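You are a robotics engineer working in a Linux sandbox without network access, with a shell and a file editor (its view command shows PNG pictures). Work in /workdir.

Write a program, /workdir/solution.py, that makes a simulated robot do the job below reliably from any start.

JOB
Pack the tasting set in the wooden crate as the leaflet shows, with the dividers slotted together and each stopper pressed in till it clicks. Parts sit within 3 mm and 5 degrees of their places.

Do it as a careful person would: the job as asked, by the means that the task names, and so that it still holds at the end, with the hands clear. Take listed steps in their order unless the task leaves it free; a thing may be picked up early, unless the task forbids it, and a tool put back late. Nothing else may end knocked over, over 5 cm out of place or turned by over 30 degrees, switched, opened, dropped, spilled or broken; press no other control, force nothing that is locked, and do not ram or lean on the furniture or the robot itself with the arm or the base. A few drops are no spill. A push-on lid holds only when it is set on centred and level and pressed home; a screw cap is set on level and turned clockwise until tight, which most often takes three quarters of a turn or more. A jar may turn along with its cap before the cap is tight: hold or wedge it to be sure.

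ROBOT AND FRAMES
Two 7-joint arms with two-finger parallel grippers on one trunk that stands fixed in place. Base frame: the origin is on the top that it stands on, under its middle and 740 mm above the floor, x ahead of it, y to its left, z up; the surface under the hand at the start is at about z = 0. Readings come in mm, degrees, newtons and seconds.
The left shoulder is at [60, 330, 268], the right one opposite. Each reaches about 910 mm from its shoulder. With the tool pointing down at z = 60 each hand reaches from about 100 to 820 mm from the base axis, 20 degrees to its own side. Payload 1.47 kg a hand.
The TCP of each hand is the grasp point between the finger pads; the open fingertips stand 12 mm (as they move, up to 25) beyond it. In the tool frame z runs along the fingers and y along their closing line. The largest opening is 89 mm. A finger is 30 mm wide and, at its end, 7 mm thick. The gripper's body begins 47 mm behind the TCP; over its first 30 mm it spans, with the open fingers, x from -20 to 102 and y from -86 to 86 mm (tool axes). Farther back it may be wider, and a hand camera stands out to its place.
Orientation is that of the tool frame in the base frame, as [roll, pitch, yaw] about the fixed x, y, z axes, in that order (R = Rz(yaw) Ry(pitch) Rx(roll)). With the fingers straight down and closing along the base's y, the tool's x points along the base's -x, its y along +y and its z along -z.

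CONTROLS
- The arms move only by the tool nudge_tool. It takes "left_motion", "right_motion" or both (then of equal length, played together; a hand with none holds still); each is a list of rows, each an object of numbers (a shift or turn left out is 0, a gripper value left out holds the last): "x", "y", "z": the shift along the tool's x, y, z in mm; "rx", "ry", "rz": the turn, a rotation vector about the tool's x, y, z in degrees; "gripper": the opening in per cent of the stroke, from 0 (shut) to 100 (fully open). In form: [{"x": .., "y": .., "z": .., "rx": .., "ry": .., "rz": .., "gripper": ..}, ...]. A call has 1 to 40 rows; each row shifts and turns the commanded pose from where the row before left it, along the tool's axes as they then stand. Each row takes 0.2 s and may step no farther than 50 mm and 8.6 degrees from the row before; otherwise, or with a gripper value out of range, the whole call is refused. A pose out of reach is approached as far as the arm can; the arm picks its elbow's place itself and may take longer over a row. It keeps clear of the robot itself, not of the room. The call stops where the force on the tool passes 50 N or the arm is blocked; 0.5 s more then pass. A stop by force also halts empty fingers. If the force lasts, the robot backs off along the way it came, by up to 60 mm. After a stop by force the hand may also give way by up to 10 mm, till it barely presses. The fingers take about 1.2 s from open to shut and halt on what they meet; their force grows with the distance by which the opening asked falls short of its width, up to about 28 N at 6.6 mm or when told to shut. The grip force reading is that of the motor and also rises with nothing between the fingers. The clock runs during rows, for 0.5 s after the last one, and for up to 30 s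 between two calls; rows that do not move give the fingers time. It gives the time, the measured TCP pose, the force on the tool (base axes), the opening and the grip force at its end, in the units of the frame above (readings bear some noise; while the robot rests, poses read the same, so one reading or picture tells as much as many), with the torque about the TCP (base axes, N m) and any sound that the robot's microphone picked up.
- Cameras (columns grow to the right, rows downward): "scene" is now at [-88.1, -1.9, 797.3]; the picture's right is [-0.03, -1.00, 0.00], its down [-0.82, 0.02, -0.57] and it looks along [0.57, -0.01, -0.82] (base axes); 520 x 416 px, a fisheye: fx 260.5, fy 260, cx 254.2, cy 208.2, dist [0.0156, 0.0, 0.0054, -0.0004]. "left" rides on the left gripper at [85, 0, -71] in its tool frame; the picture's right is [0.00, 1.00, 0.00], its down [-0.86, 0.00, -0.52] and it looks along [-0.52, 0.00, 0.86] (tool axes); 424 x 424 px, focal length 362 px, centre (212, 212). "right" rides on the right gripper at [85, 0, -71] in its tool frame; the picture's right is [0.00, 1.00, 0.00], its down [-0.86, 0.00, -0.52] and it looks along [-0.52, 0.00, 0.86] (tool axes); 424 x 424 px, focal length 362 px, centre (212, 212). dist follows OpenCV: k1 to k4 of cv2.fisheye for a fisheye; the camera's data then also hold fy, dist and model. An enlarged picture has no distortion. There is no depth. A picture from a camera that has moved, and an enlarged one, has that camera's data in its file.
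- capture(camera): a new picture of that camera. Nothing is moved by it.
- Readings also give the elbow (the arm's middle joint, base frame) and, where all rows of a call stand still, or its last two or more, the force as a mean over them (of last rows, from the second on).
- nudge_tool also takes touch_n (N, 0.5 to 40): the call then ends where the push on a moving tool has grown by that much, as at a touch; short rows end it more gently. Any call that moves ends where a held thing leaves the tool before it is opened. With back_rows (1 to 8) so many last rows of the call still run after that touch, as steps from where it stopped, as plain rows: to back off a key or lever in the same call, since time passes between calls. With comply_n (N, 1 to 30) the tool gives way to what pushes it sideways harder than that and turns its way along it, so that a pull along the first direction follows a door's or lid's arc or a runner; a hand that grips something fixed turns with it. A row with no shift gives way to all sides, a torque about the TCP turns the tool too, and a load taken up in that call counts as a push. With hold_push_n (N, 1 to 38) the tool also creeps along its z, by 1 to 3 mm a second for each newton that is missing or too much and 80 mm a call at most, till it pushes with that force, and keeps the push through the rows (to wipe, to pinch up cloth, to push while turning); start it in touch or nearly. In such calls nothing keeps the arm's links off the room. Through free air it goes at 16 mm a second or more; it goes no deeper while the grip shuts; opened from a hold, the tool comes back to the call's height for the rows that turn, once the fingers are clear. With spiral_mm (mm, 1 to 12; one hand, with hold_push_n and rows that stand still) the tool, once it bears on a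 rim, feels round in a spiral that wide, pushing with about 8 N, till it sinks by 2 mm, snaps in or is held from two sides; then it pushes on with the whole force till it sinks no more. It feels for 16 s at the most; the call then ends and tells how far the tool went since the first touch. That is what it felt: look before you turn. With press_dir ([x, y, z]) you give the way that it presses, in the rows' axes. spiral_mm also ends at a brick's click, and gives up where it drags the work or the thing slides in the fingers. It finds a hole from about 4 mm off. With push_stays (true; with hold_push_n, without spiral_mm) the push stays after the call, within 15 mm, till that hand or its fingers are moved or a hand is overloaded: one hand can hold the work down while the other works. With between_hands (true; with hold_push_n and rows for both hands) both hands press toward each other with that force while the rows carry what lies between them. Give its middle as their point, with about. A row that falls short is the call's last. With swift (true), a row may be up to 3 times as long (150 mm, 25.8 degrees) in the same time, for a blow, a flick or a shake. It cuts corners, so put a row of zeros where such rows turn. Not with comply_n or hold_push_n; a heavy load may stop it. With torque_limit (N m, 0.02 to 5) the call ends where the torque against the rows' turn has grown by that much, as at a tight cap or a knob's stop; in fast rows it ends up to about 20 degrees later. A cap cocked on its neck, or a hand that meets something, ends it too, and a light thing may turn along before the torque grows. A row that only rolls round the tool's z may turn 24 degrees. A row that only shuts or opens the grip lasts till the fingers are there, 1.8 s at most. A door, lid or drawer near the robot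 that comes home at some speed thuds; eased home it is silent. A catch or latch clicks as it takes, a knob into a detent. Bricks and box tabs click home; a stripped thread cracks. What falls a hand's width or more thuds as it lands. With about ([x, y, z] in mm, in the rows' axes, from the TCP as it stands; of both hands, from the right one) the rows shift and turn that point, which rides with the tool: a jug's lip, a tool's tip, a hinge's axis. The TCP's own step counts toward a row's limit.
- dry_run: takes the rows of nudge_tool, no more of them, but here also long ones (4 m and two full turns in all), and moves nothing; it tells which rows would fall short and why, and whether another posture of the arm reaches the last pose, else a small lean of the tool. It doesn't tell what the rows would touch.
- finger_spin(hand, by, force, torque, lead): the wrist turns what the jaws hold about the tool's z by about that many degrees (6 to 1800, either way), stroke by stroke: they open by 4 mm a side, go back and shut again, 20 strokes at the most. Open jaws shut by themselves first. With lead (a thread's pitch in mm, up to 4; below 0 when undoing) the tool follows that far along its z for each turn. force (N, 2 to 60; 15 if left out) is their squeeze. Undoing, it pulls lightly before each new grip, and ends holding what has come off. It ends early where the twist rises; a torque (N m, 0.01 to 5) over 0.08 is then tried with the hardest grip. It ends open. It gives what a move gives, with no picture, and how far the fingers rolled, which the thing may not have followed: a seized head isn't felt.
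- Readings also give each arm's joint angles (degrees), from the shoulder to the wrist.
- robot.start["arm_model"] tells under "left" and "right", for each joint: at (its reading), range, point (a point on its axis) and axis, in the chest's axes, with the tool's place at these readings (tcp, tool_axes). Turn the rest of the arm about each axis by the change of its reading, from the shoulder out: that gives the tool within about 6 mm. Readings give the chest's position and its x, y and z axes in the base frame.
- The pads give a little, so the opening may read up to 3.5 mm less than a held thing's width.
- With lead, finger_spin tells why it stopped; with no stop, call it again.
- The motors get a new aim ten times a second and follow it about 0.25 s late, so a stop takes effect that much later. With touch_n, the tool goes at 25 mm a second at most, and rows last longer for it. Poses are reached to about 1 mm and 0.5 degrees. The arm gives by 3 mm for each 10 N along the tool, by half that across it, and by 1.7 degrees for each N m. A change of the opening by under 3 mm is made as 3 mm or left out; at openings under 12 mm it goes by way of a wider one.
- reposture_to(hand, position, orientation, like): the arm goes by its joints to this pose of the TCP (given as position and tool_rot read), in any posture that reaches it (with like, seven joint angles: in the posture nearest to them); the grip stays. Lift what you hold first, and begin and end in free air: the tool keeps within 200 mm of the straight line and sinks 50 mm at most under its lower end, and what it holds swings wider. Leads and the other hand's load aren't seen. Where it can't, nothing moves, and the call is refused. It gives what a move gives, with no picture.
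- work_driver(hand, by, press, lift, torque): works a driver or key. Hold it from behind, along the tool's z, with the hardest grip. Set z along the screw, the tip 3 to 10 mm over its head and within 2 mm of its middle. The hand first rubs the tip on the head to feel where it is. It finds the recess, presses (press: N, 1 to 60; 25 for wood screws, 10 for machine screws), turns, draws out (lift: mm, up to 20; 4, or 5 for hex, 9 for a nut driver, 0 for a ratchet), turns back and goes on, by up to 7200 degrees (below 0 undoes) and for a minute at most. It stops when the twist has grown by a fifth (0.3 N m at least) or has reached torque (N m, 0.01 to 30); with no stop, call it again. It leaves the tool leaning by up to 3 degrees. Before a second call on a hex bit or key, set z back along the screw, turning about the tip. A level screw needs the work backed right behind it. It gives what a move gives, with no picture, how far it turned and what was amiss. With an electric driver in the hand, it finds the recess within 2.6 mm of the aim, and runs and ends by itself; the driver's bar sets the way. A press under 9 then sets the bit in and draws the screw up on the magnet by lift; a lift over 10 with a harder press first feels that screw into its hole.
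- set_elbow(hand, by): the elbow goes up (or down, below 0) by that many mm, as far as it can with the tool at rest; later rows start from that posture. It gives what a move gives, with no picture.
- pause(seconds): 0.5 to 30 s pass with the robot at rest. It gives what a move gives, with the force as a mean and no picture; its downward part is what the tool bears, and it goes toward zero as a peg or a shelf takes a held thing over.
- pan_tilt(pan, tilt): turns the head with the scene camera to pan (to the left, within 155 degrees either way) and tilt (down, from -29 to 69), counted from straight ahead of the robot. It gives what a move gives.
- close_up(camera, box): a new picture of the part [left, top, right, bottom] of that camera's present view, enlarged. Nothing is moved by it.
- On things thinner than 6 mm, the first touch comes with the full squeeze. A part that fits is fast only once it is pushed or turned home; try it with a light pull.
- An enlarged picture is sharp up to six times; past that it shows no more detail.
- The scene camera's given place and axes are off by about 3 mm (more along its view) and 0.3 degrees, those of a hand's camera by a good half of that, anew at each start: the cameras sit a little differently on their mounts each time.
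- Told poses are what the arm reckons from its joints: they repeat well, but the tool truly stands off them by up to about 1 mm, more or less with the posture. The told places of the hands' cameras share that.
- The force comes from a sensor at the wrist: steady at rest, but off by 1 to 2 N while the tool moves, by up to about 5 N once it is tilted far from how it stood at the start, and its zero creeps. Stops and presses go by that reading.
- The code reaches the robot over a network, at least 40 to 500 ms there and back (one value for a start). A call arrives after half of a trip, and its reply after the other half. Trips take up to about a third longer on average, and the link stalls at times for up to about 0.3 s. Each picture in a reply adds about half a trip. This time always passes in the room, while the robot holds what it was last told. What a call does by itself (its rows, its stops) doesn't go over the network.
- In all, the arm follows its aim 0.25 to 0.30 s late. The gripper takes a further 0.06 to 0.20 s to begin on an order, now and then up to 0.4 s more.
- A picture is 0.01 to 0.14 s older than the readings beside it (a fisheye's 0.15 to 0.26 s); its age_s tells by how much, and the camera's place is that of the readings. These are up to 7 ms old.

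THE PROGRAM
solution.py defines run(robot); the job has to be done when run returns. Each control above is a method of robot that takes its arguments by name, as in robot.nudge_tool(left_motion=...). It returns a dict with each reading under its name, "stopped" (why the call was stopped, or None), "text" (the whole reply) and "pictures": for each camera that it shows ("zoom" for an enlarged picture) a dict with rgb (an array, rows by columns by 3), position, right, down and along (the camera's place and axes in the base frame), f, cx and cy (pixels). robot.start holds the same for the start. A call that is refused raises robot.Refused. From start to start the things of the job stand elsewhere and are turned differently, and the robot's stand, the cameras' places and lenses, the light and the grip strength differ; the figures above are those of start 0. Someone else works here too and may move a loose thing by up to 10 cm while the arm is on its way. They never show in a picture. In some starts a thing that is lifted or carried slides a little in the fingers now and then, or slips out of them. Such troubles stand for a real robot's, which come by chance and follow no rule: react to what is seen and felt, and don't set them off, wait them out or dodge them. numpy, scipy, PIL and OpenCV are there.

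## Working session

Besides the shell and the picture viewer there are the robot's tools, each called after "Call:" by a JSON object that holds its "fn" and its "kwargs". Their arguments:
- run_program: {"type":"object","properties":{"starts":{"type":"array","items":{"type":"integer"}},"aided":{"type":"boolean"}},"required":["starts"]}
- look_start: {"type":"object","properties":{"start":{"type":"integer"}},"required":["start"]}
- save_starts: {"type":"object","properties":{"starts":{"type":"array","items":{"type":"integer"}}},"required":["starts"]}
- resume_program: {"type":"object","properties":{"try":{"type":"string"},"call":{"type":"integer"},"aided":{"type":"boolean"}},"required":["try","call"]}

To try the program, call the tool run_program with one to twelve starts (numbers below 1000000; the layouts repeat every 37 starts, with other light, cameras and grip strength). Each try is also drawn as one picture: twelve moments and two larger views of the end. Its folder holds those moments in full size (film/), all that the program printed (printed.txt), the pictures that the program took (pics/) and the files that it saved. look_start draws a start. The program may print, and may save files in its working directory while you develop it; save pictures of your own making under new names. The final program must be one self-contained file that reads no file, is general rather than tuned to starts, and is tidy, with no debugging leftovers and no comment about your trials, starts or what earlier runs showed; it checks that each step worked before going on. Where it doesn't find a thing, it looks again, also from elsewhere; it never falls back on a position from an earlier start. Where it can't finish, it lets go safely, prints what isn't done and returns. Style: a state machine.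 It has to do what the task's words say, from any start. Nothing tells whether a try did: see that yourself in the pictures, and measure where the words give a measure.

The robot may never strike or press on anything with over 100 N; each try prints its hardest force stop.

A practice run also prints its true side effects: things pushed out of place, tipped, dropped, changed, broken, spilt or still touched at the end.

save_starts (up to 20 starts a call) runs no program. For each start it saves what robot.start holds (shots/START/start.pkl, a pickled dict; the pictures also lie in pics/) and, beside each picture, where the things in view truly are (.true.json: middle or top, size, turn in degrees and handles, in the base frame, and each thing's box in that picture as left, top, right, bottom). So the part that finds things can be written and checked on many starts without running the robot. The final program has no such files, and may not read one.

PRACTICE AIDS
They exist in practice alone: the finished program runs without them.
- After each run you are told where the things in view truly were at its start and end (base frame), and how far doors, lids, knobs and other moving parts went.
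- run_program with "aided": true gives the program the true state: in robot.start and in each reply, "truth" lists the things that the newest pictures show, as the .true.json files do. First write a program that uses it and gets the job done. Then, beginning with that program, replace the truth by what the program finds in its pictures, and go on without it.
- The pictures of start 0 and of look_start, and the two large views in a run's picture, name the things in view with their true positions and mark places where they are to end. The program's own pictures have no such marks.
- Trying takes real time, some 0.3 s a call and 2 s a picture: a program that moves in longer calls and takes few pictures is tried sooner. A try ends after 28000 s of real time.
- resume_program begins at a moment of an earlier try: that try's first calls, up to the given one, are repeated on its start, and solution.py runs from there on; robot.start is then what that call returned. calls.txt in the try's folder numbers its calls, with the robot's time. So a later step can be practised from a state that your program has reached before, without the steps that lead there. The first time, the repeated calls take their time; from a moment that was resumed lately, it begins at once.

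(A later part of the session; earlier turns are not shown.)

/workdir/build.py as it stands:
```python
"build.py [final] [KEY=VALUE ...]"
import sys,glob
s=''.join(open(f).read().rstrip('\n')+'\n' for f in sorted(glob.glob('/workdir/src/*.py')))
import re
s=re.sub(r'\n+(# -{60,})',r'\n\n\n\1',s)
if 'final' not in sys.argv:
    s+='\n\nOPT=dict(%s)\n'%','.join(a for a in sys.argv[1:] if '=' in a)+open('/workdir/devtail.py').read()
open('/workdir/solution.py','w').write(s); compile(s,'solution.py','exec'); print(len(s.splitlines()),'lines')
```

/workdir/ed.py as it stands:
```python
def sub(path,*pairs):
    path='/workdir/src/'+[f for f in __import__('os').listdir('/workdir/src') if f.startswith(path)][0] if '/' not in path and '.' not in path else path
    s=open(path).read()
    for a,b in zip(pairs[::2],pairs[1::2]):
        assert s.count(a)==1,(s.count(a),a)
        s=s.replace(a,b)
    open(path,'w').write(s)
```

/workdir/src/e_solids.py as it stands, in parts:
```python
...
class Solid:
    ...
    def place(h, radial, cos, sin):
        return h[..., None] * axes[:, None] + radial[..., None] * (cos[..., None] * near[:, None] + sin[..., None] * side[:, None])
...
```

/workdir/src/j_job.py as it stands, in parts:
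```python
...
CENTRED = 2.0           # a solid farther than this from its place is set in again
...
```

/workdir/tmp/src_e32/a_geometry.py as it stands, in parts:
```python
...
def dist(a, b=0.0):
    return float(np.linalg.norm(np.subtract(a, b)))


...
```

```bash
cd /workdir && sed -n 1,450p src/j_job.py
```

```text
# ---------------------------------------------------------------- the job

def camera_pose(x, y, z, yaw, dip):
    """The tool pose with the hand's camera at this place, looking that way (in degrees)."""
    R = tool_down(rad(yaw), rad(dip) - CAMERA_DIP)
    return Pose(np.array([x, y, z]) - R @ CAMERA_AT, R)


PARKED = {"left": Pose(np.array([-130.0, 750, 330]), tool_down(rad(30))),
          "right": Pose(np.array([150.0, -760, 350]), tool_down(rad(-150)))}
HEAD_POSES = [(-3, 62), (-15, 55), (12, 68)]
TOURS = [[camera_pose(*row) for row in rows] for rows in (
    [(220, -600, 430, 90, 65), (620, -330, 430, 180, 68), (540, -20, 430, 180, 72), (330, 130, 430, 180, 68),
     (330, -130, 430, 180, 68), (400, -420, 430, 180, 72)],
    [(480, -560, 430, 120, 66), (330, -330, 430, -10, 64), (330, -20, 430, -20, 62), (260, 230, 430, -90, 62),
     (200, -120, 430, -110, 64)])]
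SWING_HEIGHT = 290.0    # the arm changes its posture no lower than this
BERTH = 30.0            # is given to the other arm, as a moving hand cuts corners
CRATE_FIT = 0.25        # the score of a crate that is really there
CENTRED = 2.0           # a solid farther than this from its place is set in again
SEARCH = 1.6 * np.array([0 * X, 0 * X, X, -X, Y, -Y])    # how the aim is varied when a thing doesn't go in
MOST_TROUBLES, MOST_TRIES, MOST_STATES = 25, 24, 1200


class Job:
    """The state machine. Each state is a method that gives the next one."""

    def __init__(self, robot):
        self.robot, self.world, self.arms = robot, World(), Arms(robot)
        self.eyes, self.planner = Eyes(robot, self.arms), Planner(self.world, self.arms)
        self.hand = None        # the one at work; the other is parked
        self.plan = None
        self.place = None       # where in the crate the plan leads, if it does
        self.grasp = None       # how a thing is held, if one is
        self.waiting = None     # and how the other hand holds it, during a hand-over
        self.strays = []        # dividers, where they were lost or found fallen
        self.exit = None        # the pose to back off to, while the fingers are among things
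        self.views = []         # of the whole table, from the last survey
        self.tries = Counter()
        self.troubles = 0
        self.reviewed = self.crate_doubted = False

    def run(self):
        state = self.begin
        for _ in range(MOST_STATES):
            try:
                state = state()
            except (Trouble, self.robot.Refused) as trouble:
                print(f"Trouble in state {state.__name__}: {trouble}")
                self.troubles += 1
                state = self.recover if self.troubles < MOST_TROUBLES else None
            if state is None:
                break
        self.finish()

    # ------------------------------------------------------------ moving

    def load(self, gap=0.0):
        """The balls of the hand at work, at least that far open, and of what it holds."""
        held = [balls(self.grasp.thing.skin()[::2], 1.0)] if self.grasp else []
        return np.vstack([hand_balls(max(self.arms.gap(self.hand), gap)), *held])

    def try_travel(self, pose, q=None, gap=None, floor=None):
        """Go to a pose, over all that is on the table; tells whether there was a way."""
        hand, arms = self.hand, self.arms
        load = self.load(gap or 0)
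        if q is None:
            q = posture(hand, pose.p, pose.R)[0]
        if flip_of(q) != flip_of(arms.joints(hand)) and not self.flip_wrist(q, gap):
            return False
        for attempt in range(2):
            path = self.planner.route(hand, pose, q, load, floor or self.world.skyline()) or self.planner.route(hand, pose, q, load, RIM + 8)
            hindrance = arms.hindrance(hand, path) if path else "no route"
            if not hindrance:
                arms.move(hand, path, 35.0 if self.grasp else 45.0, gap=gap)
                arms.raise_elbow(hand, q)
                arms.reach(hand, pose)
                arms.rest()
                return True
            if attempt or flip_of(q) or "no clear posture" in hindrance:
                return False
            self.straighten()

    def straighten(self):
        """Rise, and take up the plain posture there, unless that means a wide swing close to the shoulder."""
        hand, arms = self.hand, self.arms
        high = arms.tool(hand).at_height(max(arms.tool(hand).p[2], SWING_HEIGHT))
        if arms.hindrance(hand, [high]):
            return
        arms.move(hand, [high])
        q, short = posture(hand, high.p, high.R)
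        swing = np.abs(q - arms.joints(hand)).max()
        if short < 1 and rad(5) < swing < rad(200 if dist(high.p[:2], shoulder(hand)[:2]) > 280 else 60):
            arms.reposture(hand, q)

    def flip_wrist(self, q, gap):
        """Flip the wrist, or flip it back, as that posture has it: high up, and well away from the shoulder."""
        hand, flips = self.hand, (flip_of(self.arms.joints(self.hand)), flip_of(q))
        near = Pose(*forward(hand, q if flip_of(q) else self.arms.joints(hand))[:2])
        x, y, _ = near.p - shoulder(hand)
        outward = heading(np.clip(math.atan2(y, x), -rad(45), rad(45)))
        for twist, (reach, rise) in product((180, 120, 240), ((300, 0), (360, 50))):
            high = Pose(shoulder(hand) + reach * outward, tool_down(near.yaw + rad(twist))).at_height(SWING_HEIGHT + rise)
            (first, short), (second, also_short) = (posture(hand, high.p, high.R, flip) for flip in flips)
            if max(short, also_short) < 1 and (flip_of(first), flip_of(second)) == flips:
                if self.try_travel(high, first, gap) and self.arms.reposture(hand, second):
                    return True
        return False

    def work_free(self):
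        """Leave a pose from which no route leads on: as far up as it goes, if need be aslant and with the tool turned."""
        hand, tool = self.hand, self.arms.tool(self.hand)
        outward, load = unit((tool.p - shoulder(hand)) * [1, 1, 0]), self.load()
        for rise, aside, twist in product((140, 70, 20), (0, 90, -90, 180), (0, 30, -30)):
            shift = min(rise, SWING_HEIGHT + 50 - tool.p[2]) * Z + 70 * about_z(rad(aside)) @ outward
            goal = Pose(tool.p + shift, about_z(rad(twist)) @ tool.R)
            room = [self.world.clearance(*carried(load, pose.p, pose.R)) for pose in map(tool.towards, [goal] * 8, np.linspace(0, 1, 8))]
            if min(room) > min(room[0], 8) - 1 and not self.arms.hindrance(hand, [goal]):
                self.arms.move(hand, [goal], 18.0)
                return

    def travel(self, pose, q=None, gap=None, floor=None):
        if not self.try_travel(pose, q, gap, floor):
            raise Trouble("no way leads there")

    def park(self, floor=None):
        q = posture(self.hand, PARKED[self.hand].p, PARKED[self.hand].R)[0]
        way = PARKED[self.hand], q, None if self.grasp else STROKE, floor
        if not self.try_travel(*way):
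            self.work_free()
            self.travel(*way)
        if np.abs(self.arms.joints(self.hand) - q).max() > rad(20):
            self.arms.reposture(self.hand, q)

    def use(self, hand):
        if self.hand not in (None, hand):
            self.park()
        self.hand = hand

    def approach(self, station, gap=None):
        """Go to a station's backed-off pose; tells whether the arm got there and can go on in. If not, it starts afresh."""
        if (self.try_travel(station.above, station.q, gap)
                and not self.arms.hindrance(self.hand, [station.pose, station.pose.shifted(-8 * Z)])):
            return True
        self.planner.failed[self.hand] += [station.pose] * 2
        self.park()
        return False

    def is_at(self, pose):
        tool = self.arms.tool(self.hand)
        return dist(tool.p, pose.p) < 14 and tool.angle_to(pose) < rad(18)

    def go_in(self, station, pose, touch=5.0):
        """Go from a station's backed-off pose to a pose on its way; tells whether something was felt before."""
        hand, arms = self.hand, self.arms
        arms.reach(hand, station.above)
        self.exit = station.above
        return arms.move(hand, [pose], 10.0, touch) or arms.reach(hand, pose, touch)

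    def feel_along(self, way, length, touch):
        """Go that way till something is felt, and ease off; gives how far the tool went."""
        hand, arms = self.hand, self.arms
        start, unloaded = arms.tool(hand), arms.force(hand)
        if arms.move(hand, [start.shifted(length * way)], 2.0, touch):
            arms.rest()
        gone, push = (arms.tool(hand).p - start.p) @ way, (unloaded - arms.force(hand)) @ way
        if push > 2:
            arms.shift(hand, [(1 - push) / GIVE * way])
        return gone

    def sink_to(self, z, touch):
        """Feel straight down; gives how far above the height z the tool was stopped."""
        height = self.arms.tool(self.hand).p[2] - z
        return height - self.feel_along(-Z, height + 7, touch)

    def lower(self, station, sink, touch=4.0):
        """Go down till something is felt, about sink below a station; gives how far above that it was."""
        z = station.pose.p[2] - sink
        if self.go_in(station, station.pose.shifted(7 * Z), touch):
            return self.arms.tool(self.hand).p[2] - z
        return self.sink_to(z, touch)

    def back_off(self):
        if self.exit is not None:
            self.arms.move(self.hand, [self.exit], 18.0)
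            self.arms.reach(self.hand, self.exit)
            self.arms.rest()
            self.exit = None

    def let_go(self):
        grasp, self.grasp = self.grasp, None
        self.arms.grip(self.hand, max(grasp.opening - 2, 0))
        self.back_off()

    def change_hands(self):
        """Go on with the other hand, while this one stays where it is."""
        hand, arms = self.hand, self.arms
        load = [balls(self.grasp.thing.moved(arms.tool(hand)).skin())] if self.grasp else []
        self.world.other_arm = np.vstack([limb_balls(hand, arms.joints(hand), arms.gap(hand)), *load]) + [0, 0, 0, BERTH]
        self.hand, self.grasp, self.waiting = OTHER[hand], self.waiting, self.grasp

    # ------------------------------------------------------------ looking

    def shots_from(self, poses):
        shots = [self.eyes.shoot(self.hand) for pose in poses if self.try_travel(pose, gap=STROKE)]
        if not shots:
            raise Trouble("the camera can't be brought there")
        return shots

    def views_around(self, point, half, count):
        """Close views of a point from different sides, one after the other."""
        tried, taken = [], []
        while len(taken) < count and (pose := self.planner.viewpoint(self.hand, point, tried, taken)):
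            tried.append(pose)
            if self.try_travel(pose, gap=STROKE):
                taken.append(pose)
                yield self.eyes.look(self.hand, point, half)

    def close_views(self, solid):
        return list(self.views_around(solid.p, 4 * solid.shape.half, 3))

    def identify(self, views, sure, region=TABLE):
        """Find the solids that are still to be packed, beyond those that are sure."""
        world = self.world
        for view in views:
            view.hide(world.leaflet.out([x * X + up * LEAFLET_UP for x in (-200, 200) for up in (15, LEAFLET_LENGTH)]))
        finder = Finder(views, world.ground, region, [solid for solid in world.loose if solid not in sure])
        for solid in world.contents() + sure:
            finder.explain(solid)
        world.loose = list(sure)
        for colour in (*reversed(COLOURS), "brown"):
            world.loose += finder.find([shape for shape, tint in world.unseen().elements() if tint == colour], colour)

    def find_near(self, solid):
        """Find a solid that was left lying, and may have rolled."""
        count = len(self.world.loose)
        self.identify(self.close_views(solid), self.world.loose, (solid.p[:2] - 100, solid.p[:2] + 100))
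        if len(self.world.loose) == count:
            raise Trouble(f"the {solid} has rolled away")

    def check_free(self, view, point, but=None):
        """Make sure that no unknown glass or bottle stands near a point."""
        finder = Finder([view], self.world.ground, (point[:2] - 90, point[:2] + 90))
        for solid in self.world.loose + self.world.contents() + [but] * (but is not None):
            finder.explain(solid, 6.0)
        for colour in COLOURS:
            for stranger in finder.next([GLASS, BOTTLE], colour).values():
                if stranger.fit > GOOD_FIT and showing(view, stranger)[0] > 0.6:
                    raise Trouble(f"a {stranger} has been put near by")

    def find_again(self, thing):
        """Fit a thing anew, from the hand that is about to take it."""
        view = self.eyes.look(self.hand)
        if isinstance(thing, Divider) and thing.fallen:
            views = self.world.hide_known_edges([view, self.eyes.look("scene", thing.middle, 170)], thing)
            seen, value = fit_fallen(views, thing, 2 * np.eye(3)[:2], rad(1) * Z[None])
            if value < FALLEN_FIT:
                raise Trouble(f"the fallen {thing} isn't seen where it was")
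            return seen
        if isinstance(thing, Divider):
            (near, value), (far, far_value) = (fit_divider([one], thing) for one in (view, self.eyes.look("scene", thing.p, 170)))
            if max(value, far_value) < DIVIDER_FIT:
                raise Trouble(f"the {thing} isn't seen where it was")
            along = np.median(near.pose.into([thing.p, near.p, far.p])[:, 0])
            return replace(near, pose=near.pose.shifted(along * near.pose.R[:, 0])) if value > DIVIDER_FIT else thing
        views = [self.eyes.look(self.hand, thing.p, 40)] if thing.shape is STOPPER else [view]
        seen, value = track(views, thing, self.world.ground)
        if value < SEEN_FIT:
            seen, value = track([self.eyes.look("scene", thing.p, 110)], thing, self.world.ground)
            if value < SEEN_FIT or dist(seen.p, thing.p) > 3:
                self.planner.failed[self.hand].append(self.plan.pick.pose)
                raise Trouble(f"the {thing} isn't seen where it was")
            seen = thing
        self.check_free(view, thing.p, seen)
        return seen

    def sight_grasp(self, view):
        """See whether the held solid has slid down between the pads or turned there; one view hardly tells its distance."""
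        tool, thing = self.arms.tool(self.hand), self.grasp.thing
        if abs(self.arms.gap(self.hand) - self.grasp.width) > min(5, 0.6 * self.grasp.width):
            raise Trouble(f"the {thing} is no longer held as it was")
        if isinstance(thing, Solid):
            solid, (x, y, z) = thing.moved(tool), tool.R.T
            views = [self.eyes.look(self.hand, solid.p, 28)] if solid.shape is STOPPER else [view]
            pads = tool.out((tip_reach(self.grasp.width) - 8) * Z)
            best, top = solid, fit_solid(views, solid, 0.6 * tool.R.T, rad(1) * y)[1]
            for shift, swing, lead in ((5 * unit(y[2] * y - Z), [], 0.12), ([2 * x, 2 * z], rad(10) * y, 0.25)):
                seen, value = fit_solid(views, solid, shift, swing, (4.0, 2.0, 0.7), pivot=pads)
                if dist(seen.along(-seen.shape.half), solid.along(-solid.shape.half)) < 3:
                    top = max(top, value)
                elif value > max(top + lead, GOOD_FIT):
                    best, top = seen, value
            self.grasp = replace(self.grasp, thing=best.moved(tool.inverse()))

    def crate_views(self, views):
        """The views, without what lies over the crate."""
        things = self.world.contents() + ([self.grasp.thing.moved(self.arms.tool(self.hand))] if self.grasp else [])
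        views = [copy(view) for view in views]
        for view in views:
            view.free = view.free.copy()
            for thing in things:
                skin = thing.skin()
                view.hide(skin[skin[:, 2] > RIM - 5])
        return views

    def sight_crate(self, view):
        """Fit the crate anew; tells whether it is where it was. If it seems not to be, the arm makes way for a clear look."""
        world, edges = self.world, grid_edges(self.world.seated)
        near, scene = self.crate_views([view, self.eyes.look("scene", world.crate.p, 250)])
        clearest = scene if scene.sees(world.crate.out(edges[:, :3])).mean() > 0.15 else near
        crate, value = fit_crate([clearest], world.crate, edges=edges)
        if value < CRATE_FIT or dist(crate.p, world.crate.p) > 4:
            if self.crate_doubted:      # a clear look has only just confirmed it
                self.crate_doubted = False
                return True
            self.park(RIM + 2 * BOTTLE.half)
            crate, value = find_crate([self.eyes.look("scene", world.crate.p, 300)])
            if value < CRATE_FIT:
                raise Trouble("the crate can't be seen")
            self.crate_doubted, world.crate = dist(crate.p, world.crate.p) < 3, crate
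            return False
        if clearest is scene and near.sees(crate.out(edges[:, :3])).mean() > 0.2:
            trust = 0.25 if self.grasp and isinstance(self.grasp.thing, Divider) else 1.0      # it hides much
            crate = crate.towards(fit_crate([near], crate, (3, 1.5, 0.8), edges)[0], trust)
        self.crate_doubted, world.crate = False, crate
        return True

    def sight_packed(self, views, place):
        """The solid in a place of the crate, in the crate's frame, if it shows. A stopper tells where its bottle is."""
        world = self.world
        solid = world.packed.get(place, place).moved(world.crate)
        shown = stopper_on(solid, place in world.pressed) if place in world.corked else solid
        seen, value = fit_solid(views, shown, 3 * np.eye(3)[:2], [], (0.8, 0.7), RIM, samples=250)
        if value > SEEN_FIT and dist(world.crate.into(seen.p)[:2], place.p[:2]) < 9:
            return replace(solid, p=solid.p + seen.p - shown.p).moved(world.crate.inverse())
        return None

    def measure(self, view, place):
        if self.grasp:
            view.hide(self.grasp.thing.moved(self.arms.tool(self.hand)).skin())
        self.world.packed[place] = self.sight_packed([view], place) or self.world.packed[place]

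    def inspect(self, place):
        """Measure a solid in the crate from the hand that stands over it."""
        view, self.reviewed = self.eyes.look(self.hand), False
        self.sight_crate(view)
        self.measure(view, place)

    def is_centred(self, place):
        return dist(self.world.packed[place].p, place.p) < CENTRED or self.tries["centre", place] > 3

    # ------------------------------------------------------------ states: taking stock

    def begin(self):
        for hand in SIDE:
            self.hand = hand
            self.park(275.0)
        self.hand = None
        return self.survey

    def survey(self):
        """Find the crate and what stands around it with the scene camera."""
        world, eyes = self.world, self.eyes
        self.use(None)
        for pan, tilt in HEAD_POSES:
            eyes.turn_head(pan, tilt)
            scene = eyes.calibrate([eyes.shoot("scene", np.array([320.0, y, 0]), 350) for y in (230, -240)])
            (world.crate, crate_fit), (world.mat, mat_fit) = find_crate(scene), find_mat(scene)
            if crate_fit > CRATE_FIT and mat_fit > 0.1:
                break
        else:
            raise Trouble("the crate can't be found")
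        world.leaflet = find_leaflet(scene, world.mat)[0]
        self.use("right")
        views = eyes.calibrate(self.shots_from(TOURS[0]))
        world.mat = fit_mat(views, world.mat)[0]
        world.crate = fit_crate(self.crate_views(views), world.crate, (5, 2.5, 0.8), grid_edges(world.seated))[0]
        if eyes.correction is None:
            eyes.correction = register(scene, world.crate, world.mat)
            for view in scene:
                view.pose = eyes.correction @ view.pose
        self.views = views + scene
        world.leaflet, world.stand = find_leaflet(self.views, world.mat)[0], find_stand(self.views, world.mat)[0]
        cloth = find_cloth(self.views)
        world.cloth = cKDTree(cloth) if len(cloth) else None
        return self.take_stock

    def take_stock(self):
        """Find the bottles, stoppers and glasses; look closer at doubtful ones, and from elsewhere for missing ones."""
        world, views, inspected = self.world, self.views, []
        for place in world.places_for(Solid(STOPPER, "brown", Z, Z)):      # a stopper may have slipped into a bottle
            stopper, value = fit_solid(views, stopper_on(world.packed[place].moved(world.crate)), np.eye(3)[:2], [])
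            if value > GOOD_FIT and self.tries["press", place] < 2:
                world.corked.add(place)
        known = [solid for solid in world.loose if solid.fit > GOOD_FIT]
        fits = [track(views, solid, world.ground) for solid in known]
        sure = [seen for solid, (seen, value) in zip(known, fits) if value > GOOD_FIT and dist(seen.p, solid.p) < 2]
        self.identify(views, sure)
        for place in BOTTLE_PLACES + GLASS_PLACES:      # and another thing into its cell
            if place not in world.packed and (place.shape, place.colour) in world.unseen() and not world.free_seats():
                seen = self.sight_packed(views, place)
                if seen and all(dist(solid.p, world.crate.out(seen.p)) > 20 for solid in world.loose):
                    world.packed[place] = seen
        if world.unseen():
            views += [self.eyes.develop(shot) for shot in self.shots_from(TOURS[1])]
            self.identify(views, sure)
        for _ in range(2):
            doubtful = [solid for solid in world.loose if solid not in sure and (solid.shape is STOPPER or solid.fit < GOOD_FIT)
                        and all(dist(solid.p, other.p) > 20 for other in inspected)]
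            if doubtful:
                for solid in sorted(doubtful, key=lambda solid: solid.p[1]):
                    views += self.close_views(solid)
                inspected += doubtful
                doubtful += [solid for solid in world.loose for other in doubtful      # and what they may be mixed up with
                             if solid.colour == other.colour and solid.shape is not other.shape]
                self.identify(views, [solid for solid in world.loose if solid not in doubtful])
        for solid in list(world.loose):
            for place in world.places_for(solid):
                if solid.tilt < rad(10) and dist(world.crate.into(solid.p), place.p) < 10:
                    world.loose.remove(solid)
                    world.packed[place] = replace(place, p=np.append(world.crate.into(solid.p)[:2], place.p[2]))
        self.reviewed = False
        return self.find_rack if world.free_seats() else self.choose

    def find_rack(self):
        """Find the dividers in the rack. One that is missing there may have slipped into its seat."""
        world = self.world
        self.use("left")
        x, y, _ = world.mat.out(RACK_AT)
        views = [self.eyes.look("scene", np.array([x, y, 30]), 220)]
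        views += self.eyes.calibrate(self.shots_from([camera_pose(x, y - 125, 275, 90, 62), camera_pose(x - 110, y, 300, 10, 66)]))
        world.rack = find_rails(views, world.mat)
        world.dividers = find_dividers(views, world.rack, [seat.length for seat in world.free_seats()])
        if not world.missing_lengths():
            return self.choose
        self.park()
        view = self.eyes.look("scene", world.crate.p, 220)
        for seat in world.free_seats():
            if shows_seated(view, seat.moved(world.crate)) and self.tries["tamp", seat] < 3:
                self.place = seat
                return self.tamp_divider
        return self.find_fallen

    def find_fallen(self):
        """Look for a divider that has left the rack: where one was last lost or seen, and from the rack to the crate."""
        world, length, searched, fits = self.world, self.world.missing_lengths()[0], [], []
        for pose in [stray.pose for stray in self.strays[:-4:-1]] + [world.rack.towards(world.crate, part) for part in (0, 0.5, 1)]:
            point = np.append(pose.p[:2], 30)
```

```bash
cd /workdir && sed -n 450,890p src/j_job.py
```

```text
            point = np.append(pose.p[:2], 30)
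            if all(dist(point, other) > 60 for other in searched) and all(value < 2 * FALLEN_FIT for _, value in fits):
                views = world.hide_known_edges([self.eyes.look("scene", point, 220), *self.views_around(point, 190, 3)])
                fits.append(search_fallen(views, Divider(length, pose), world.support_distance, self.troubles))
                searched.append(point)
        divider, value = max(fits, key=lambda fit: fit[1])
        if value < max(FALLEN_FIT, (1.75 - 0.25 * self.tries["search"]) * FALLEN_FIT):     # a doubtful one only after more looks
            self.tries["search"] += 1
            raise Trouble("a divider can't be found")
        world.dividers.append(divider)
        if value > 2 * FALLEN_FIT:
            self.strays.append(divider)
        return self.choose

    # ------------------------------------------------------------ states: choosing

    def goal(self, place, thing):
        """Where the held thing is brought for a place, and how far it then still goes down."""
        crate = self.world.crate
        if isinstance(thing, Divider):
            return replace(place, pose=crate @ place.pose.shifted(48 * Z)), 48.0
        sink = 10.0 if thing.shape is STOPPER else 1.0
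        bottle = place if self.tries["seat", place] % 3 == 1 else self.world.packed.get(place)
        goal = (stopper_on(bottle) if thing.shape is STOPPER else place).moved(crate)
        return replace(goal, p=goal.p + sink * Z), sink

    def choose(self):
        """Plan the leaflet's next step."""
        world = self.world
        if seats := world.free_seats():
            options = [(divider, seat) for divider in world.dividers for seat in seats if divider.length == seat.length == seats[0].length]
            options.sort(key=lambda option: (not option[0].fallen,
                                             sum(dist(option[0].p, other.p) < 1.3 * RACK_PITCH for other in world.dividers),
                                             *(dist(p, shoulder("left")) for p in (option[0].p, world.crate.out(option[1].p)))))
            return self.plan_for(options)
        for place in world.packed:
            if place in world.corked - world.pressed and self.tries["press", place] < 8:
                self.place = place
                return self.press_stopper
            if not self.is_centred(place):
                self.place = place
                return self.centre
        for shape in (BOTTLE, STOPPER, GLASS):
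            options = [(solid, place) for solid in world.loose if solid.shape is shape
                       for place in [place for place in world.places_for(solid) if self.tries["take", place, shape] < MOST_TRIES][:1]]
            if options:
                options.sort(key=lambda option: (option[0].p[2] < RIM, option[0].tilt > rad(10), dist(option[0].p, world.crate.p)))
                return self.plan_for(options)
        return None if self.reviewed else self.review

    def plan_for(self, options):
        """Take the first of these things that can be brought to its place, or nearer to it; else clear the way to one."""
        for thing, place in options:
            goal = self.goal(place, thing)[0]
            plan = self.planner.best_plan(thing, [(0, [goal])] + self.planner.resting_goals(thing))
            if plan is None and isinstance(thing, Divider) and thing.fallen:
                plan = self.planner.rescue_plan(thing, goal)
            if plan:
                self.plan, self.place = plan, place if plan.put.target is goal else None
                self.tries["take", place, getattr(thing, "shape", None)] += 1
                return self.take
        for thing, place in options:
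            if self.tries["drag", place] < 3:
                self.plan, self.place = self.planner.shift_plan(thing, self.goal(place, thing)[0]), None
                if self.plan:
                    self.tries["drag", place] += 1
                    return self.take
        for thing, place in options:
            for other in sorted(self.world.loose, key=lambda other: dist(other.p, thing.p))[1:4]:
                plan = dist(other.p, thing.p) < 170 and self.planner.best_plan(other, self.planner.resting_goals(other, thing))
                if plan and self.tries["clear", thing] < 3:
                    self.plan, self.place = plan, None
                    self.tries["clear", thing] += 1
                    return self.take
        for thing, place in options:
            self.tries["take", place, getattr(thing, "shape", None)] += MOST_TRIES // 3
        self.planner.failed = {hand: [] for hand in SIDE}
        raise Trouble("nothing of this step can be reached")

    # ------------------------------------------------------------ states: moving a thing

    def take(self):
        plan, arms, world = self.plan, self.arms, self.world
        self.use(plan.hand)
        if not self.approach(plan.pick, plan.grasp.opening):
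            return self.choose
        things = world.dividers if isinstance(plan.pick.target, Divider) else world.loose
        index = things.index(plan.pick.target)
        things[index] = thing = self.find_again(plan.pick.target)
        pick = plan.pick = self.planner.station(self.hand, [thing], plan.grasp, thing, 0.0, slanted=True)
        if pick is None:
            return self.choose
        if not self.is_at(pick.above):
            return self.take
        del things[index]
        if plan.grasp.width == 0:
            return self.push
        self.seize(pick, plan.grasp)
        if isinstance(thing, Divider):
            self.exit = pick.pose.shifted(BACK_OFF * Z)
        if plan.dragged:
            return self.drag
        self.back_off()
        self.sight_grasp(self.eyes.look(self.hand))
        return self.hand_over if plan.handed else self.carry

    def seize(self, pick, grasp):
        """Go in and shut the fingers. For the edges of a divider, the fingertips go on down to what it lies on."""
        arms, thing = self.arms, pick.target
        if self.go_in(pick, pick.pose, 2.5 if grasp.edgewise else 5.0):
            arms.shift(self.hand, [6 * unit(pick.way)])
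            if dist(arms.tool(self.hand).p, pick.pose.p) > 4:
                self.planner.failed[self.hand].append(pick.pose)
                raise Trouble(f"the fingers met something on their way to the {thing}")
        if grasp.edgewise:
            self.feel_along(pick.pose.R[:, 2], 6.0, 2.5)
        arms.grip(self.hand, 0)
        gap = arms.gap(self.hand)
        if gap < 1 or abs(gap - grasp.width + 0.7) > (6.0 if grasp.edgewise or self.waiting else 2.5):
            arms.grip(self.hand, grasp.opening)
            self.planner.failed[self.hand].append(pick.pose)
            raise Trouble(f"the fingers didn't get hold of the {thing}")
        aside = (arms.tool(self.hand).into(thing.p) - grasp.thing.p) * [1, 0, 1]
        self.grasp = replace(grasp, thing=grasp.thing.moved(Pose(aside, np.eye(3))), width=grasp.width if self.waiting else gap)

    def hand_over(self):
        """Hold a divider out, and have the other hand take it by its top."""
        arms, eyes, giver = self.arms, self.eyes, self.hand
        meeting = self.planner.meeting(giver, flip_of(arms.joints(giver)), self.grasp)
        if meeting is None:
            raise Trouble("the hands can't meet")
        give, take = meeting
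        self.travel(give.pose, give.q)
        self.sight_grasp(None)
        divider, grasp = self.grasp.thing.moved(arms.tool(giver)), divider_grasp(self.grasp.thing.length)
        self.change_hands()
        if not self.approach(take, grasp.opening):
            raise Trouble("the hands can't meet")
        views = [eyes.look(giver), eyes.look(self.hand), eyes.look("scene", divider.middle, 170)]
        seen, value = fit_fallen(views, divider, 2 * np.eye(3), arms.tool(giver).R.T * [[rad(2)], [rad(3)], [rad(1)]])
        if value < FALLEN_FIT / 3:
            raise Trouble(f"the {divider} isn't seen in the hand")
        pose = seen.pose @ take.target.pose.inverse() @ take.pose
        self.seize(replace(take, target=seen, pose=pose), grasp)
        self.plan = Plan(self.hand, grasp, self.plan.put, self.plan.put)
        self.change_hands()
        self.exit = give.above
        self.let_go()
        self.change_hands()
        return self.withdraw

    def withdraw(self):
        """End a hand-over: one hand leaves after the other, till only the one that holds the divider is at work."""
        self.back_off()
        self.park()
        self.change_hands()
        if self.waiting:
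            return self.withdraw
        self.world.other_arm = None
        return self.recover if self.plan.handed or not self.grasp else self.carry

    def put_station(self):
        goal = self.goal(self.place, self.grasp.thing)[0] if self.place else self.plan.put.target
        station = self.planner.station(self.hand, [goal], self.grasp, None, 0.0)
        if station is None:
            raise Trouble(f"the {self.grasp.thing} can't be put there as it is held")
        aside = about_z(station.pose.yaw) @ SEARCH[self.tries["seat", self.place] % len(SEARCH)]
        return replace(station, pose=station.pose.shifted(aside))

    def carry(self):
        """Bring the held thing over its goal, and make sure of both."""
        thing = self.grasp.thing
        put = self.put_station()
        if not self.approach(put):
            return self.carry
        view = self.eyes.look(self.hand)
        self.sight_grasp(view)
        if self.place is None:
            self.check_free(view, put.target.p, self.grasp.thing.moved(self.arms.tool(self.hand)))
        elif not self.sight_crate(view):
            return self.carry
        elif self.place in self.world.packed:
            self.measure(view, self.place)
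        self.plan.put = self.put_station()
        if not self.is_at(self.plan.put.above):
            return self.carry
        if self.place is None:
            return self.set_down
        return self.seat_divider if isinstance(thing, Divider) else self.seat_stopper if thing.shape is STOPPER else self.seat_solid

    def seat(self, tolerance, touch, eases=0):
        """Lower the held thing into its place and let go. Where it catches, press a little and give way to the side."""
        hand, arms, put = self.hand, self.arms, self.plan.put
        sink, unloaded = self.goal(self.place, self.grasp.thing)[1], arms.force(hand)
        height = self.lower(put, sink, touch)
        for _ in range(eases):
            if height > tolerance:
                arms.shift(hand, [-4 * Z])
                arms.shift(hand, [((arms.force(hand) - unloaded) / [2.5, 2.5, GIVE]).clip([-2, -2, 0], [2, 2, 4])])
                height = self.sink_to(put.pose.p[2] - sink, touch)
        if height < tolerance:
            self.let_go()
            return True
        self.back_off()
        if height > DIVIDER_HEIGHT + 10:
            raise Trouble(f"something is in the way of the {self.grasp.thing}")
        self.tries["seat", self.place] += 1
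        if self.tries["seat", self.place] % len(SEARCH) == 0:
            self.tries["take", self.place, getattr(self.grasp.thing, "shape", None)] += MOST_TRIES // 4
            raise Trouble(f"the {self.grasp.thing} doesn't go in")
        return False

    def seat_divider(self):
        return self.tamp_divider if self.seat(12, 5.0, 4) else self.carry

    def seat_solid(self):
        if not self.seat(12, 3.0):
            return self.carry
        self.world.packed[self.place] = self.place
        self.tries["seat", self.place] = 0
        self.inspect(self.place)
        return self.choose

    def seat_stopper(self):
        if not self.seat(6, 3.0):
            return self.carry
        self.world.corked.add(self.place)
        return self.choose

    def set_down(self):
        """Leave the held thing on the table, to take it anew."""
        world, put = self.world, self.plan.put
        thing = put.target
        if isinstance(thing, Divider):
            self.lower(put, 0.0)
            self.let_go()
            return self.survey
        drop = thing.lowest - world.ground(thing.p[None])[0]
        early = self.lower(put, drop) > drop + (6 if thing.tilt < rad(10) or thing.shape is STOPPER else 3.5)
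        self.tries["land"] = self.tries["land"] + 1 if early else 0
        if self.tries["land"] % 2:
            self.planner.failed[self.hand].append(put.pose)
            raise Trouble(f"the {thing} lands on something")
        self.let_go()
        if early:       # at a second spot too: it has turned in the fingers
            return self.survey
        thing = replace(thing, p=thing.p - drop * Z)
        if thing.tilt < rad(10):
            world.loose.append(thing)
        else:
            self.find_near(thing)
        return self.choose

    def drag(self):
        """Draw a held solid along the table, bearing a little of its weight."""
        self.sweep(2.0)
        solid = self.grasp.thing.moved(self.arms.tool(self.hand))
        self.let_go()
        self.find_near(solid)
        return self.choose

    def push(self):
        """Push a fallen divider along with shut fingers."""
        pick = self.plan.pick
        self.planner.failed[self.hand].append(pick.pose)
        if self.go_in(pick, pick.pose, 2.5):
            self.arms.shift(self.hand, [2 * Z])
        self.sweep(0.0)
        self.strays.append(self.plan.grasp.thing.moved(self.arms.tool(self.hand)))
        self.back_off()
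        return self.find_rack

    def sweep(self, lift):
        """Move the tool along the table as far as the plan says, or till something is felt."""
        arms, plan = self.arms, self.plan
        start = arms.tool(self.hand).shifted(lift * Z)
        path = [start, start.shifted((plan.put.pose.p - plan.pick.pose.p) * [1, 1, 0])]
        if not arms.hindrance(self.hand, path):
            arms.move(self.hand, path, 8.0, 8.0)
        self.exit = arms.tool(self.hand).shifted(BACK_OFF * plan.pick.way)

    def centre(self):
        """Lift a solid that stands off the middle of its cell just clear of the floor, and shift it."""
        world, arms, place = self.world, self.arms, self.place
        self.tries["centre", place] += 1
        plan = self.plan = self.planner.best_plan(world.packed[place].moved(world.crate), [(0, [place.moved(world.crate)])])
        if plan is None:
            return self.choose
        self.use(plan.hand)
        if not self.approach(plan.pick, plan.grasp.opening):
            return self.choose
        self.inspect(place)
        solid = world.packed[place].moved(world.crate)
        plan.pick = self.planner.station(self.hand, [solid], plan.grasp, solid, 0.0)
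        if self.is_centred(place) or plan.pick is None or not self.is_at(plan.pick.above):
            return self.choose
        self.seize(plan.pick, plan.grasp)
        tool = arms.tool(self.hand)
        goal = tool.shifted(world.crate.out(place.p) - tool.out(self.grasp.thing.p)).at_height(tool.p[2])
        arms.move(self.hand, [tool.shifted(4 * Z)], 4.0)
        arms.reach(self.hand, goal.shifted(4 * Z), 4.0)
        self.sink_to(goal.p[2], 3.0)
        self.exit = goal.shifted(BACK_OFF * Z)
        self.let_go()
        self.inspect(place)
        return self.choose

    # ------------------------------------------------------------ states: pressing

    def feel_top(self, top, touch):
        """Come down on a point with shut fingers; gives how far above it they were stopped."""
        station = self.planner.press_station(self.hand, top)
        if station is None:
            raise Trouble("the fingers can't be brought there")
        if not self.is_at(station.above):
            self.travel(station.above, station.q)
        self.arms.grip(self.hand, 0)
        return self.lower(station, 0.0, touch)

    def tamp_divider(self):
        """Press a divider home, and feel that its top is level with the rim."""
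        world = self.world
        self.tries["tamp", self.place] += 1
        top = world.crate.out(self.place.pose.out(DIVIDER_HEIGHT * Z))
        height = self.feel_top(top, 9.0)
        self.back_off()
        if abs(height) > 2.5:
            raise Trouble(f"the {self.place} isn't in its seat")
        world.seated.append(self.place)
        return self.find_rack if world.missing_lengths() or any(other.fallen for other in world.dividers) else self.choose

    def press_stopper(self):
        """Press in small steps till it clicks, while keeping the fingers from dragging the bottle."""
        world, arms = self.world, self.arms
        self.tries["press", self.place] += 1
        self.use(self.hand or "right")
        stopper = stopper_on(world.packed[self.place].moved(world.crate))
        station = self.planner.press_station(self.hand, stopper.along(STOPPER.half))
        self.travel(station.above, station.q, 40.0)
        self.inspect(self.place)
        stopper, unloaded = stopper_on(world.packed[self.place].moved(world.crate)), arms.force(self.hand)
        height = self.feel_top(stopper.along(STOPPER.half), 3.0)
        if height > 7:
            return self.find_askew
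        if height < -4:
            world.corked.remove(self.place)
            raise Trouble("the stopper isn't on its bottle")
        shifts, clicked = [], False
        while not clicked and (push := arms.force(self.hand) - unloaded)[2] < 36 and len(shifts) < 16:
            shifts.append((push / 3).clip(-1, 1) * [1, 1, 0] - 2.5 * Z)
            arms.shift(self.hand, shifts[-1:])
            clicked = "snap" in arms.readings["text"] or "click" in arms.readings["text"]
        arms.shift(self.hand, [-shift for shift in reversed(shifts)])
        self.back_off()
        if clicked:
            world.pressed.add(self.place)
        self.arms.grip(self.hand, 40.0)
        self.inspect(self.place)
        return self.choose

    def find_askew(self):
        """Find how a stopper lies that is on its bottle but not in the neck, to take it anew."""
        world = self.world
        self.back_off()
        mouth = world.packed[self.place].moved(world.crate).along(BOTTLE.half - 2)
        views = list(self.views_around(mouth + STOPPER.half * Z, 4 * STOPPER.half, 3))
        finder = Finder(views, lambda points, upright=True: np.full(points.shape[:-1], mouth[2]), (mouth[:2] - 25, mouth[:2] + 25))
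        world.corked.remove(self.place)
        world.loose += finder.find([STOPPER], "brown")
        return self.choose

    # ------------------------------------------------------------ states: ending and recovering

    def review(self):
        """Look the crate over from several sides."""
        world = self.world
        self.use("right")
        views = []
        for view in self.views_around(world.crate.p + CRATE_HEIGHT * Z, 160, 3):
            self.sight_crate(view)
            view.pose = world.crate.inverse() @ view.pose
            views.append(view)
        if not views:
            raise Trouble("the camera can't be brought to the crate")
        for view in views:
            view.pose = world.crate @ view.pose
        for place in list(world.packed):
            seen = self.sight_packed(views, place)
            if seen is None and place not in world.corked:
                del world.packed[place]
            elif seen and dist(seen.p, place.p) > CENTRED + 1:
                world.packed[place] = seen
        self.reviewed = True
        self.tries["review"] += 1
        return self.survey if world.unseen() and self.tries["review"] < 3 else self.choose

    def recover(self):
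        """Get the fingers out, put down what they still hold, and look at everything anew."""
        arms = self.arms
        arms.rest()
        if self.grasp and isinstance(self.grasp.thing, Divider):
            self.strays.append(self.grasp.thing.moved(arms.tool(self.hand)))
        if self.grasp and arms.gap(self.hand) < 0.5 * self.grasp.width:
            self.grasp = None
        if self.world.other_arm is not None:
            return self.withdraw
        self.back_off()
        if self.grasp is None:
            return self.survey
        self.place = None
        for station in (self.planner.refuge(self.hand, self.grasp), self.plan.pick):
            if station and self.try_travel(station.above, station.q):
                self.plan.put = station
                return self.set_down
        self.work_free()
        raise Trouble(f"the {self.grasp.thing} can't be put down")

    def finish(self):
        world = self.world
        try:
            while world.other_arm is not None:
                self.withdraw()
            if self.grasp:
                self.travel(self.plan.pick.above, self.plan.pick.q)
                self.lower(self.plan.pick, 0.0)
                self.let_go()
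            self.back_off()
            self.use(None)
        except (Trouble, self.robot.Refused) as trouble:
            print(f"The hand could not be cleared: {trouble}")
        undone = ([f"{seat} not seated" for seat in DIVIDER_SEATS if seat not in world.seated]
                  + [f"{place} not packed" for place in BOTTLE_PLACES + GLASS_PLACES if place not in world.packed]
                  + [f"{place} not centred" for place, solid in world.packed.items() if dist(solid.p, place.p) > 3]
                  + [f"stopper of the {place} not clicked in" for place in BOTTLE_PLACES if place not in world.pressed])
        print("Not done: " + ", ".join(undone) if undone else "The tasting set is packed.")


def run(robot):
    Job(robot).run()
```

```bash
cd /workdir && cat > tmp/e36.py <<'EOF'
from ed import sub
sub('j', "elif seen and dist(seen.p, place.p) > CENTRED + 1:", "elif seen and dist(seen.p, place.p) > CENTRED:")
EOF
PYTHONPATH=. python3 tmp/e36.py && python3 build.py most=10
```

```text
2866 lines
```

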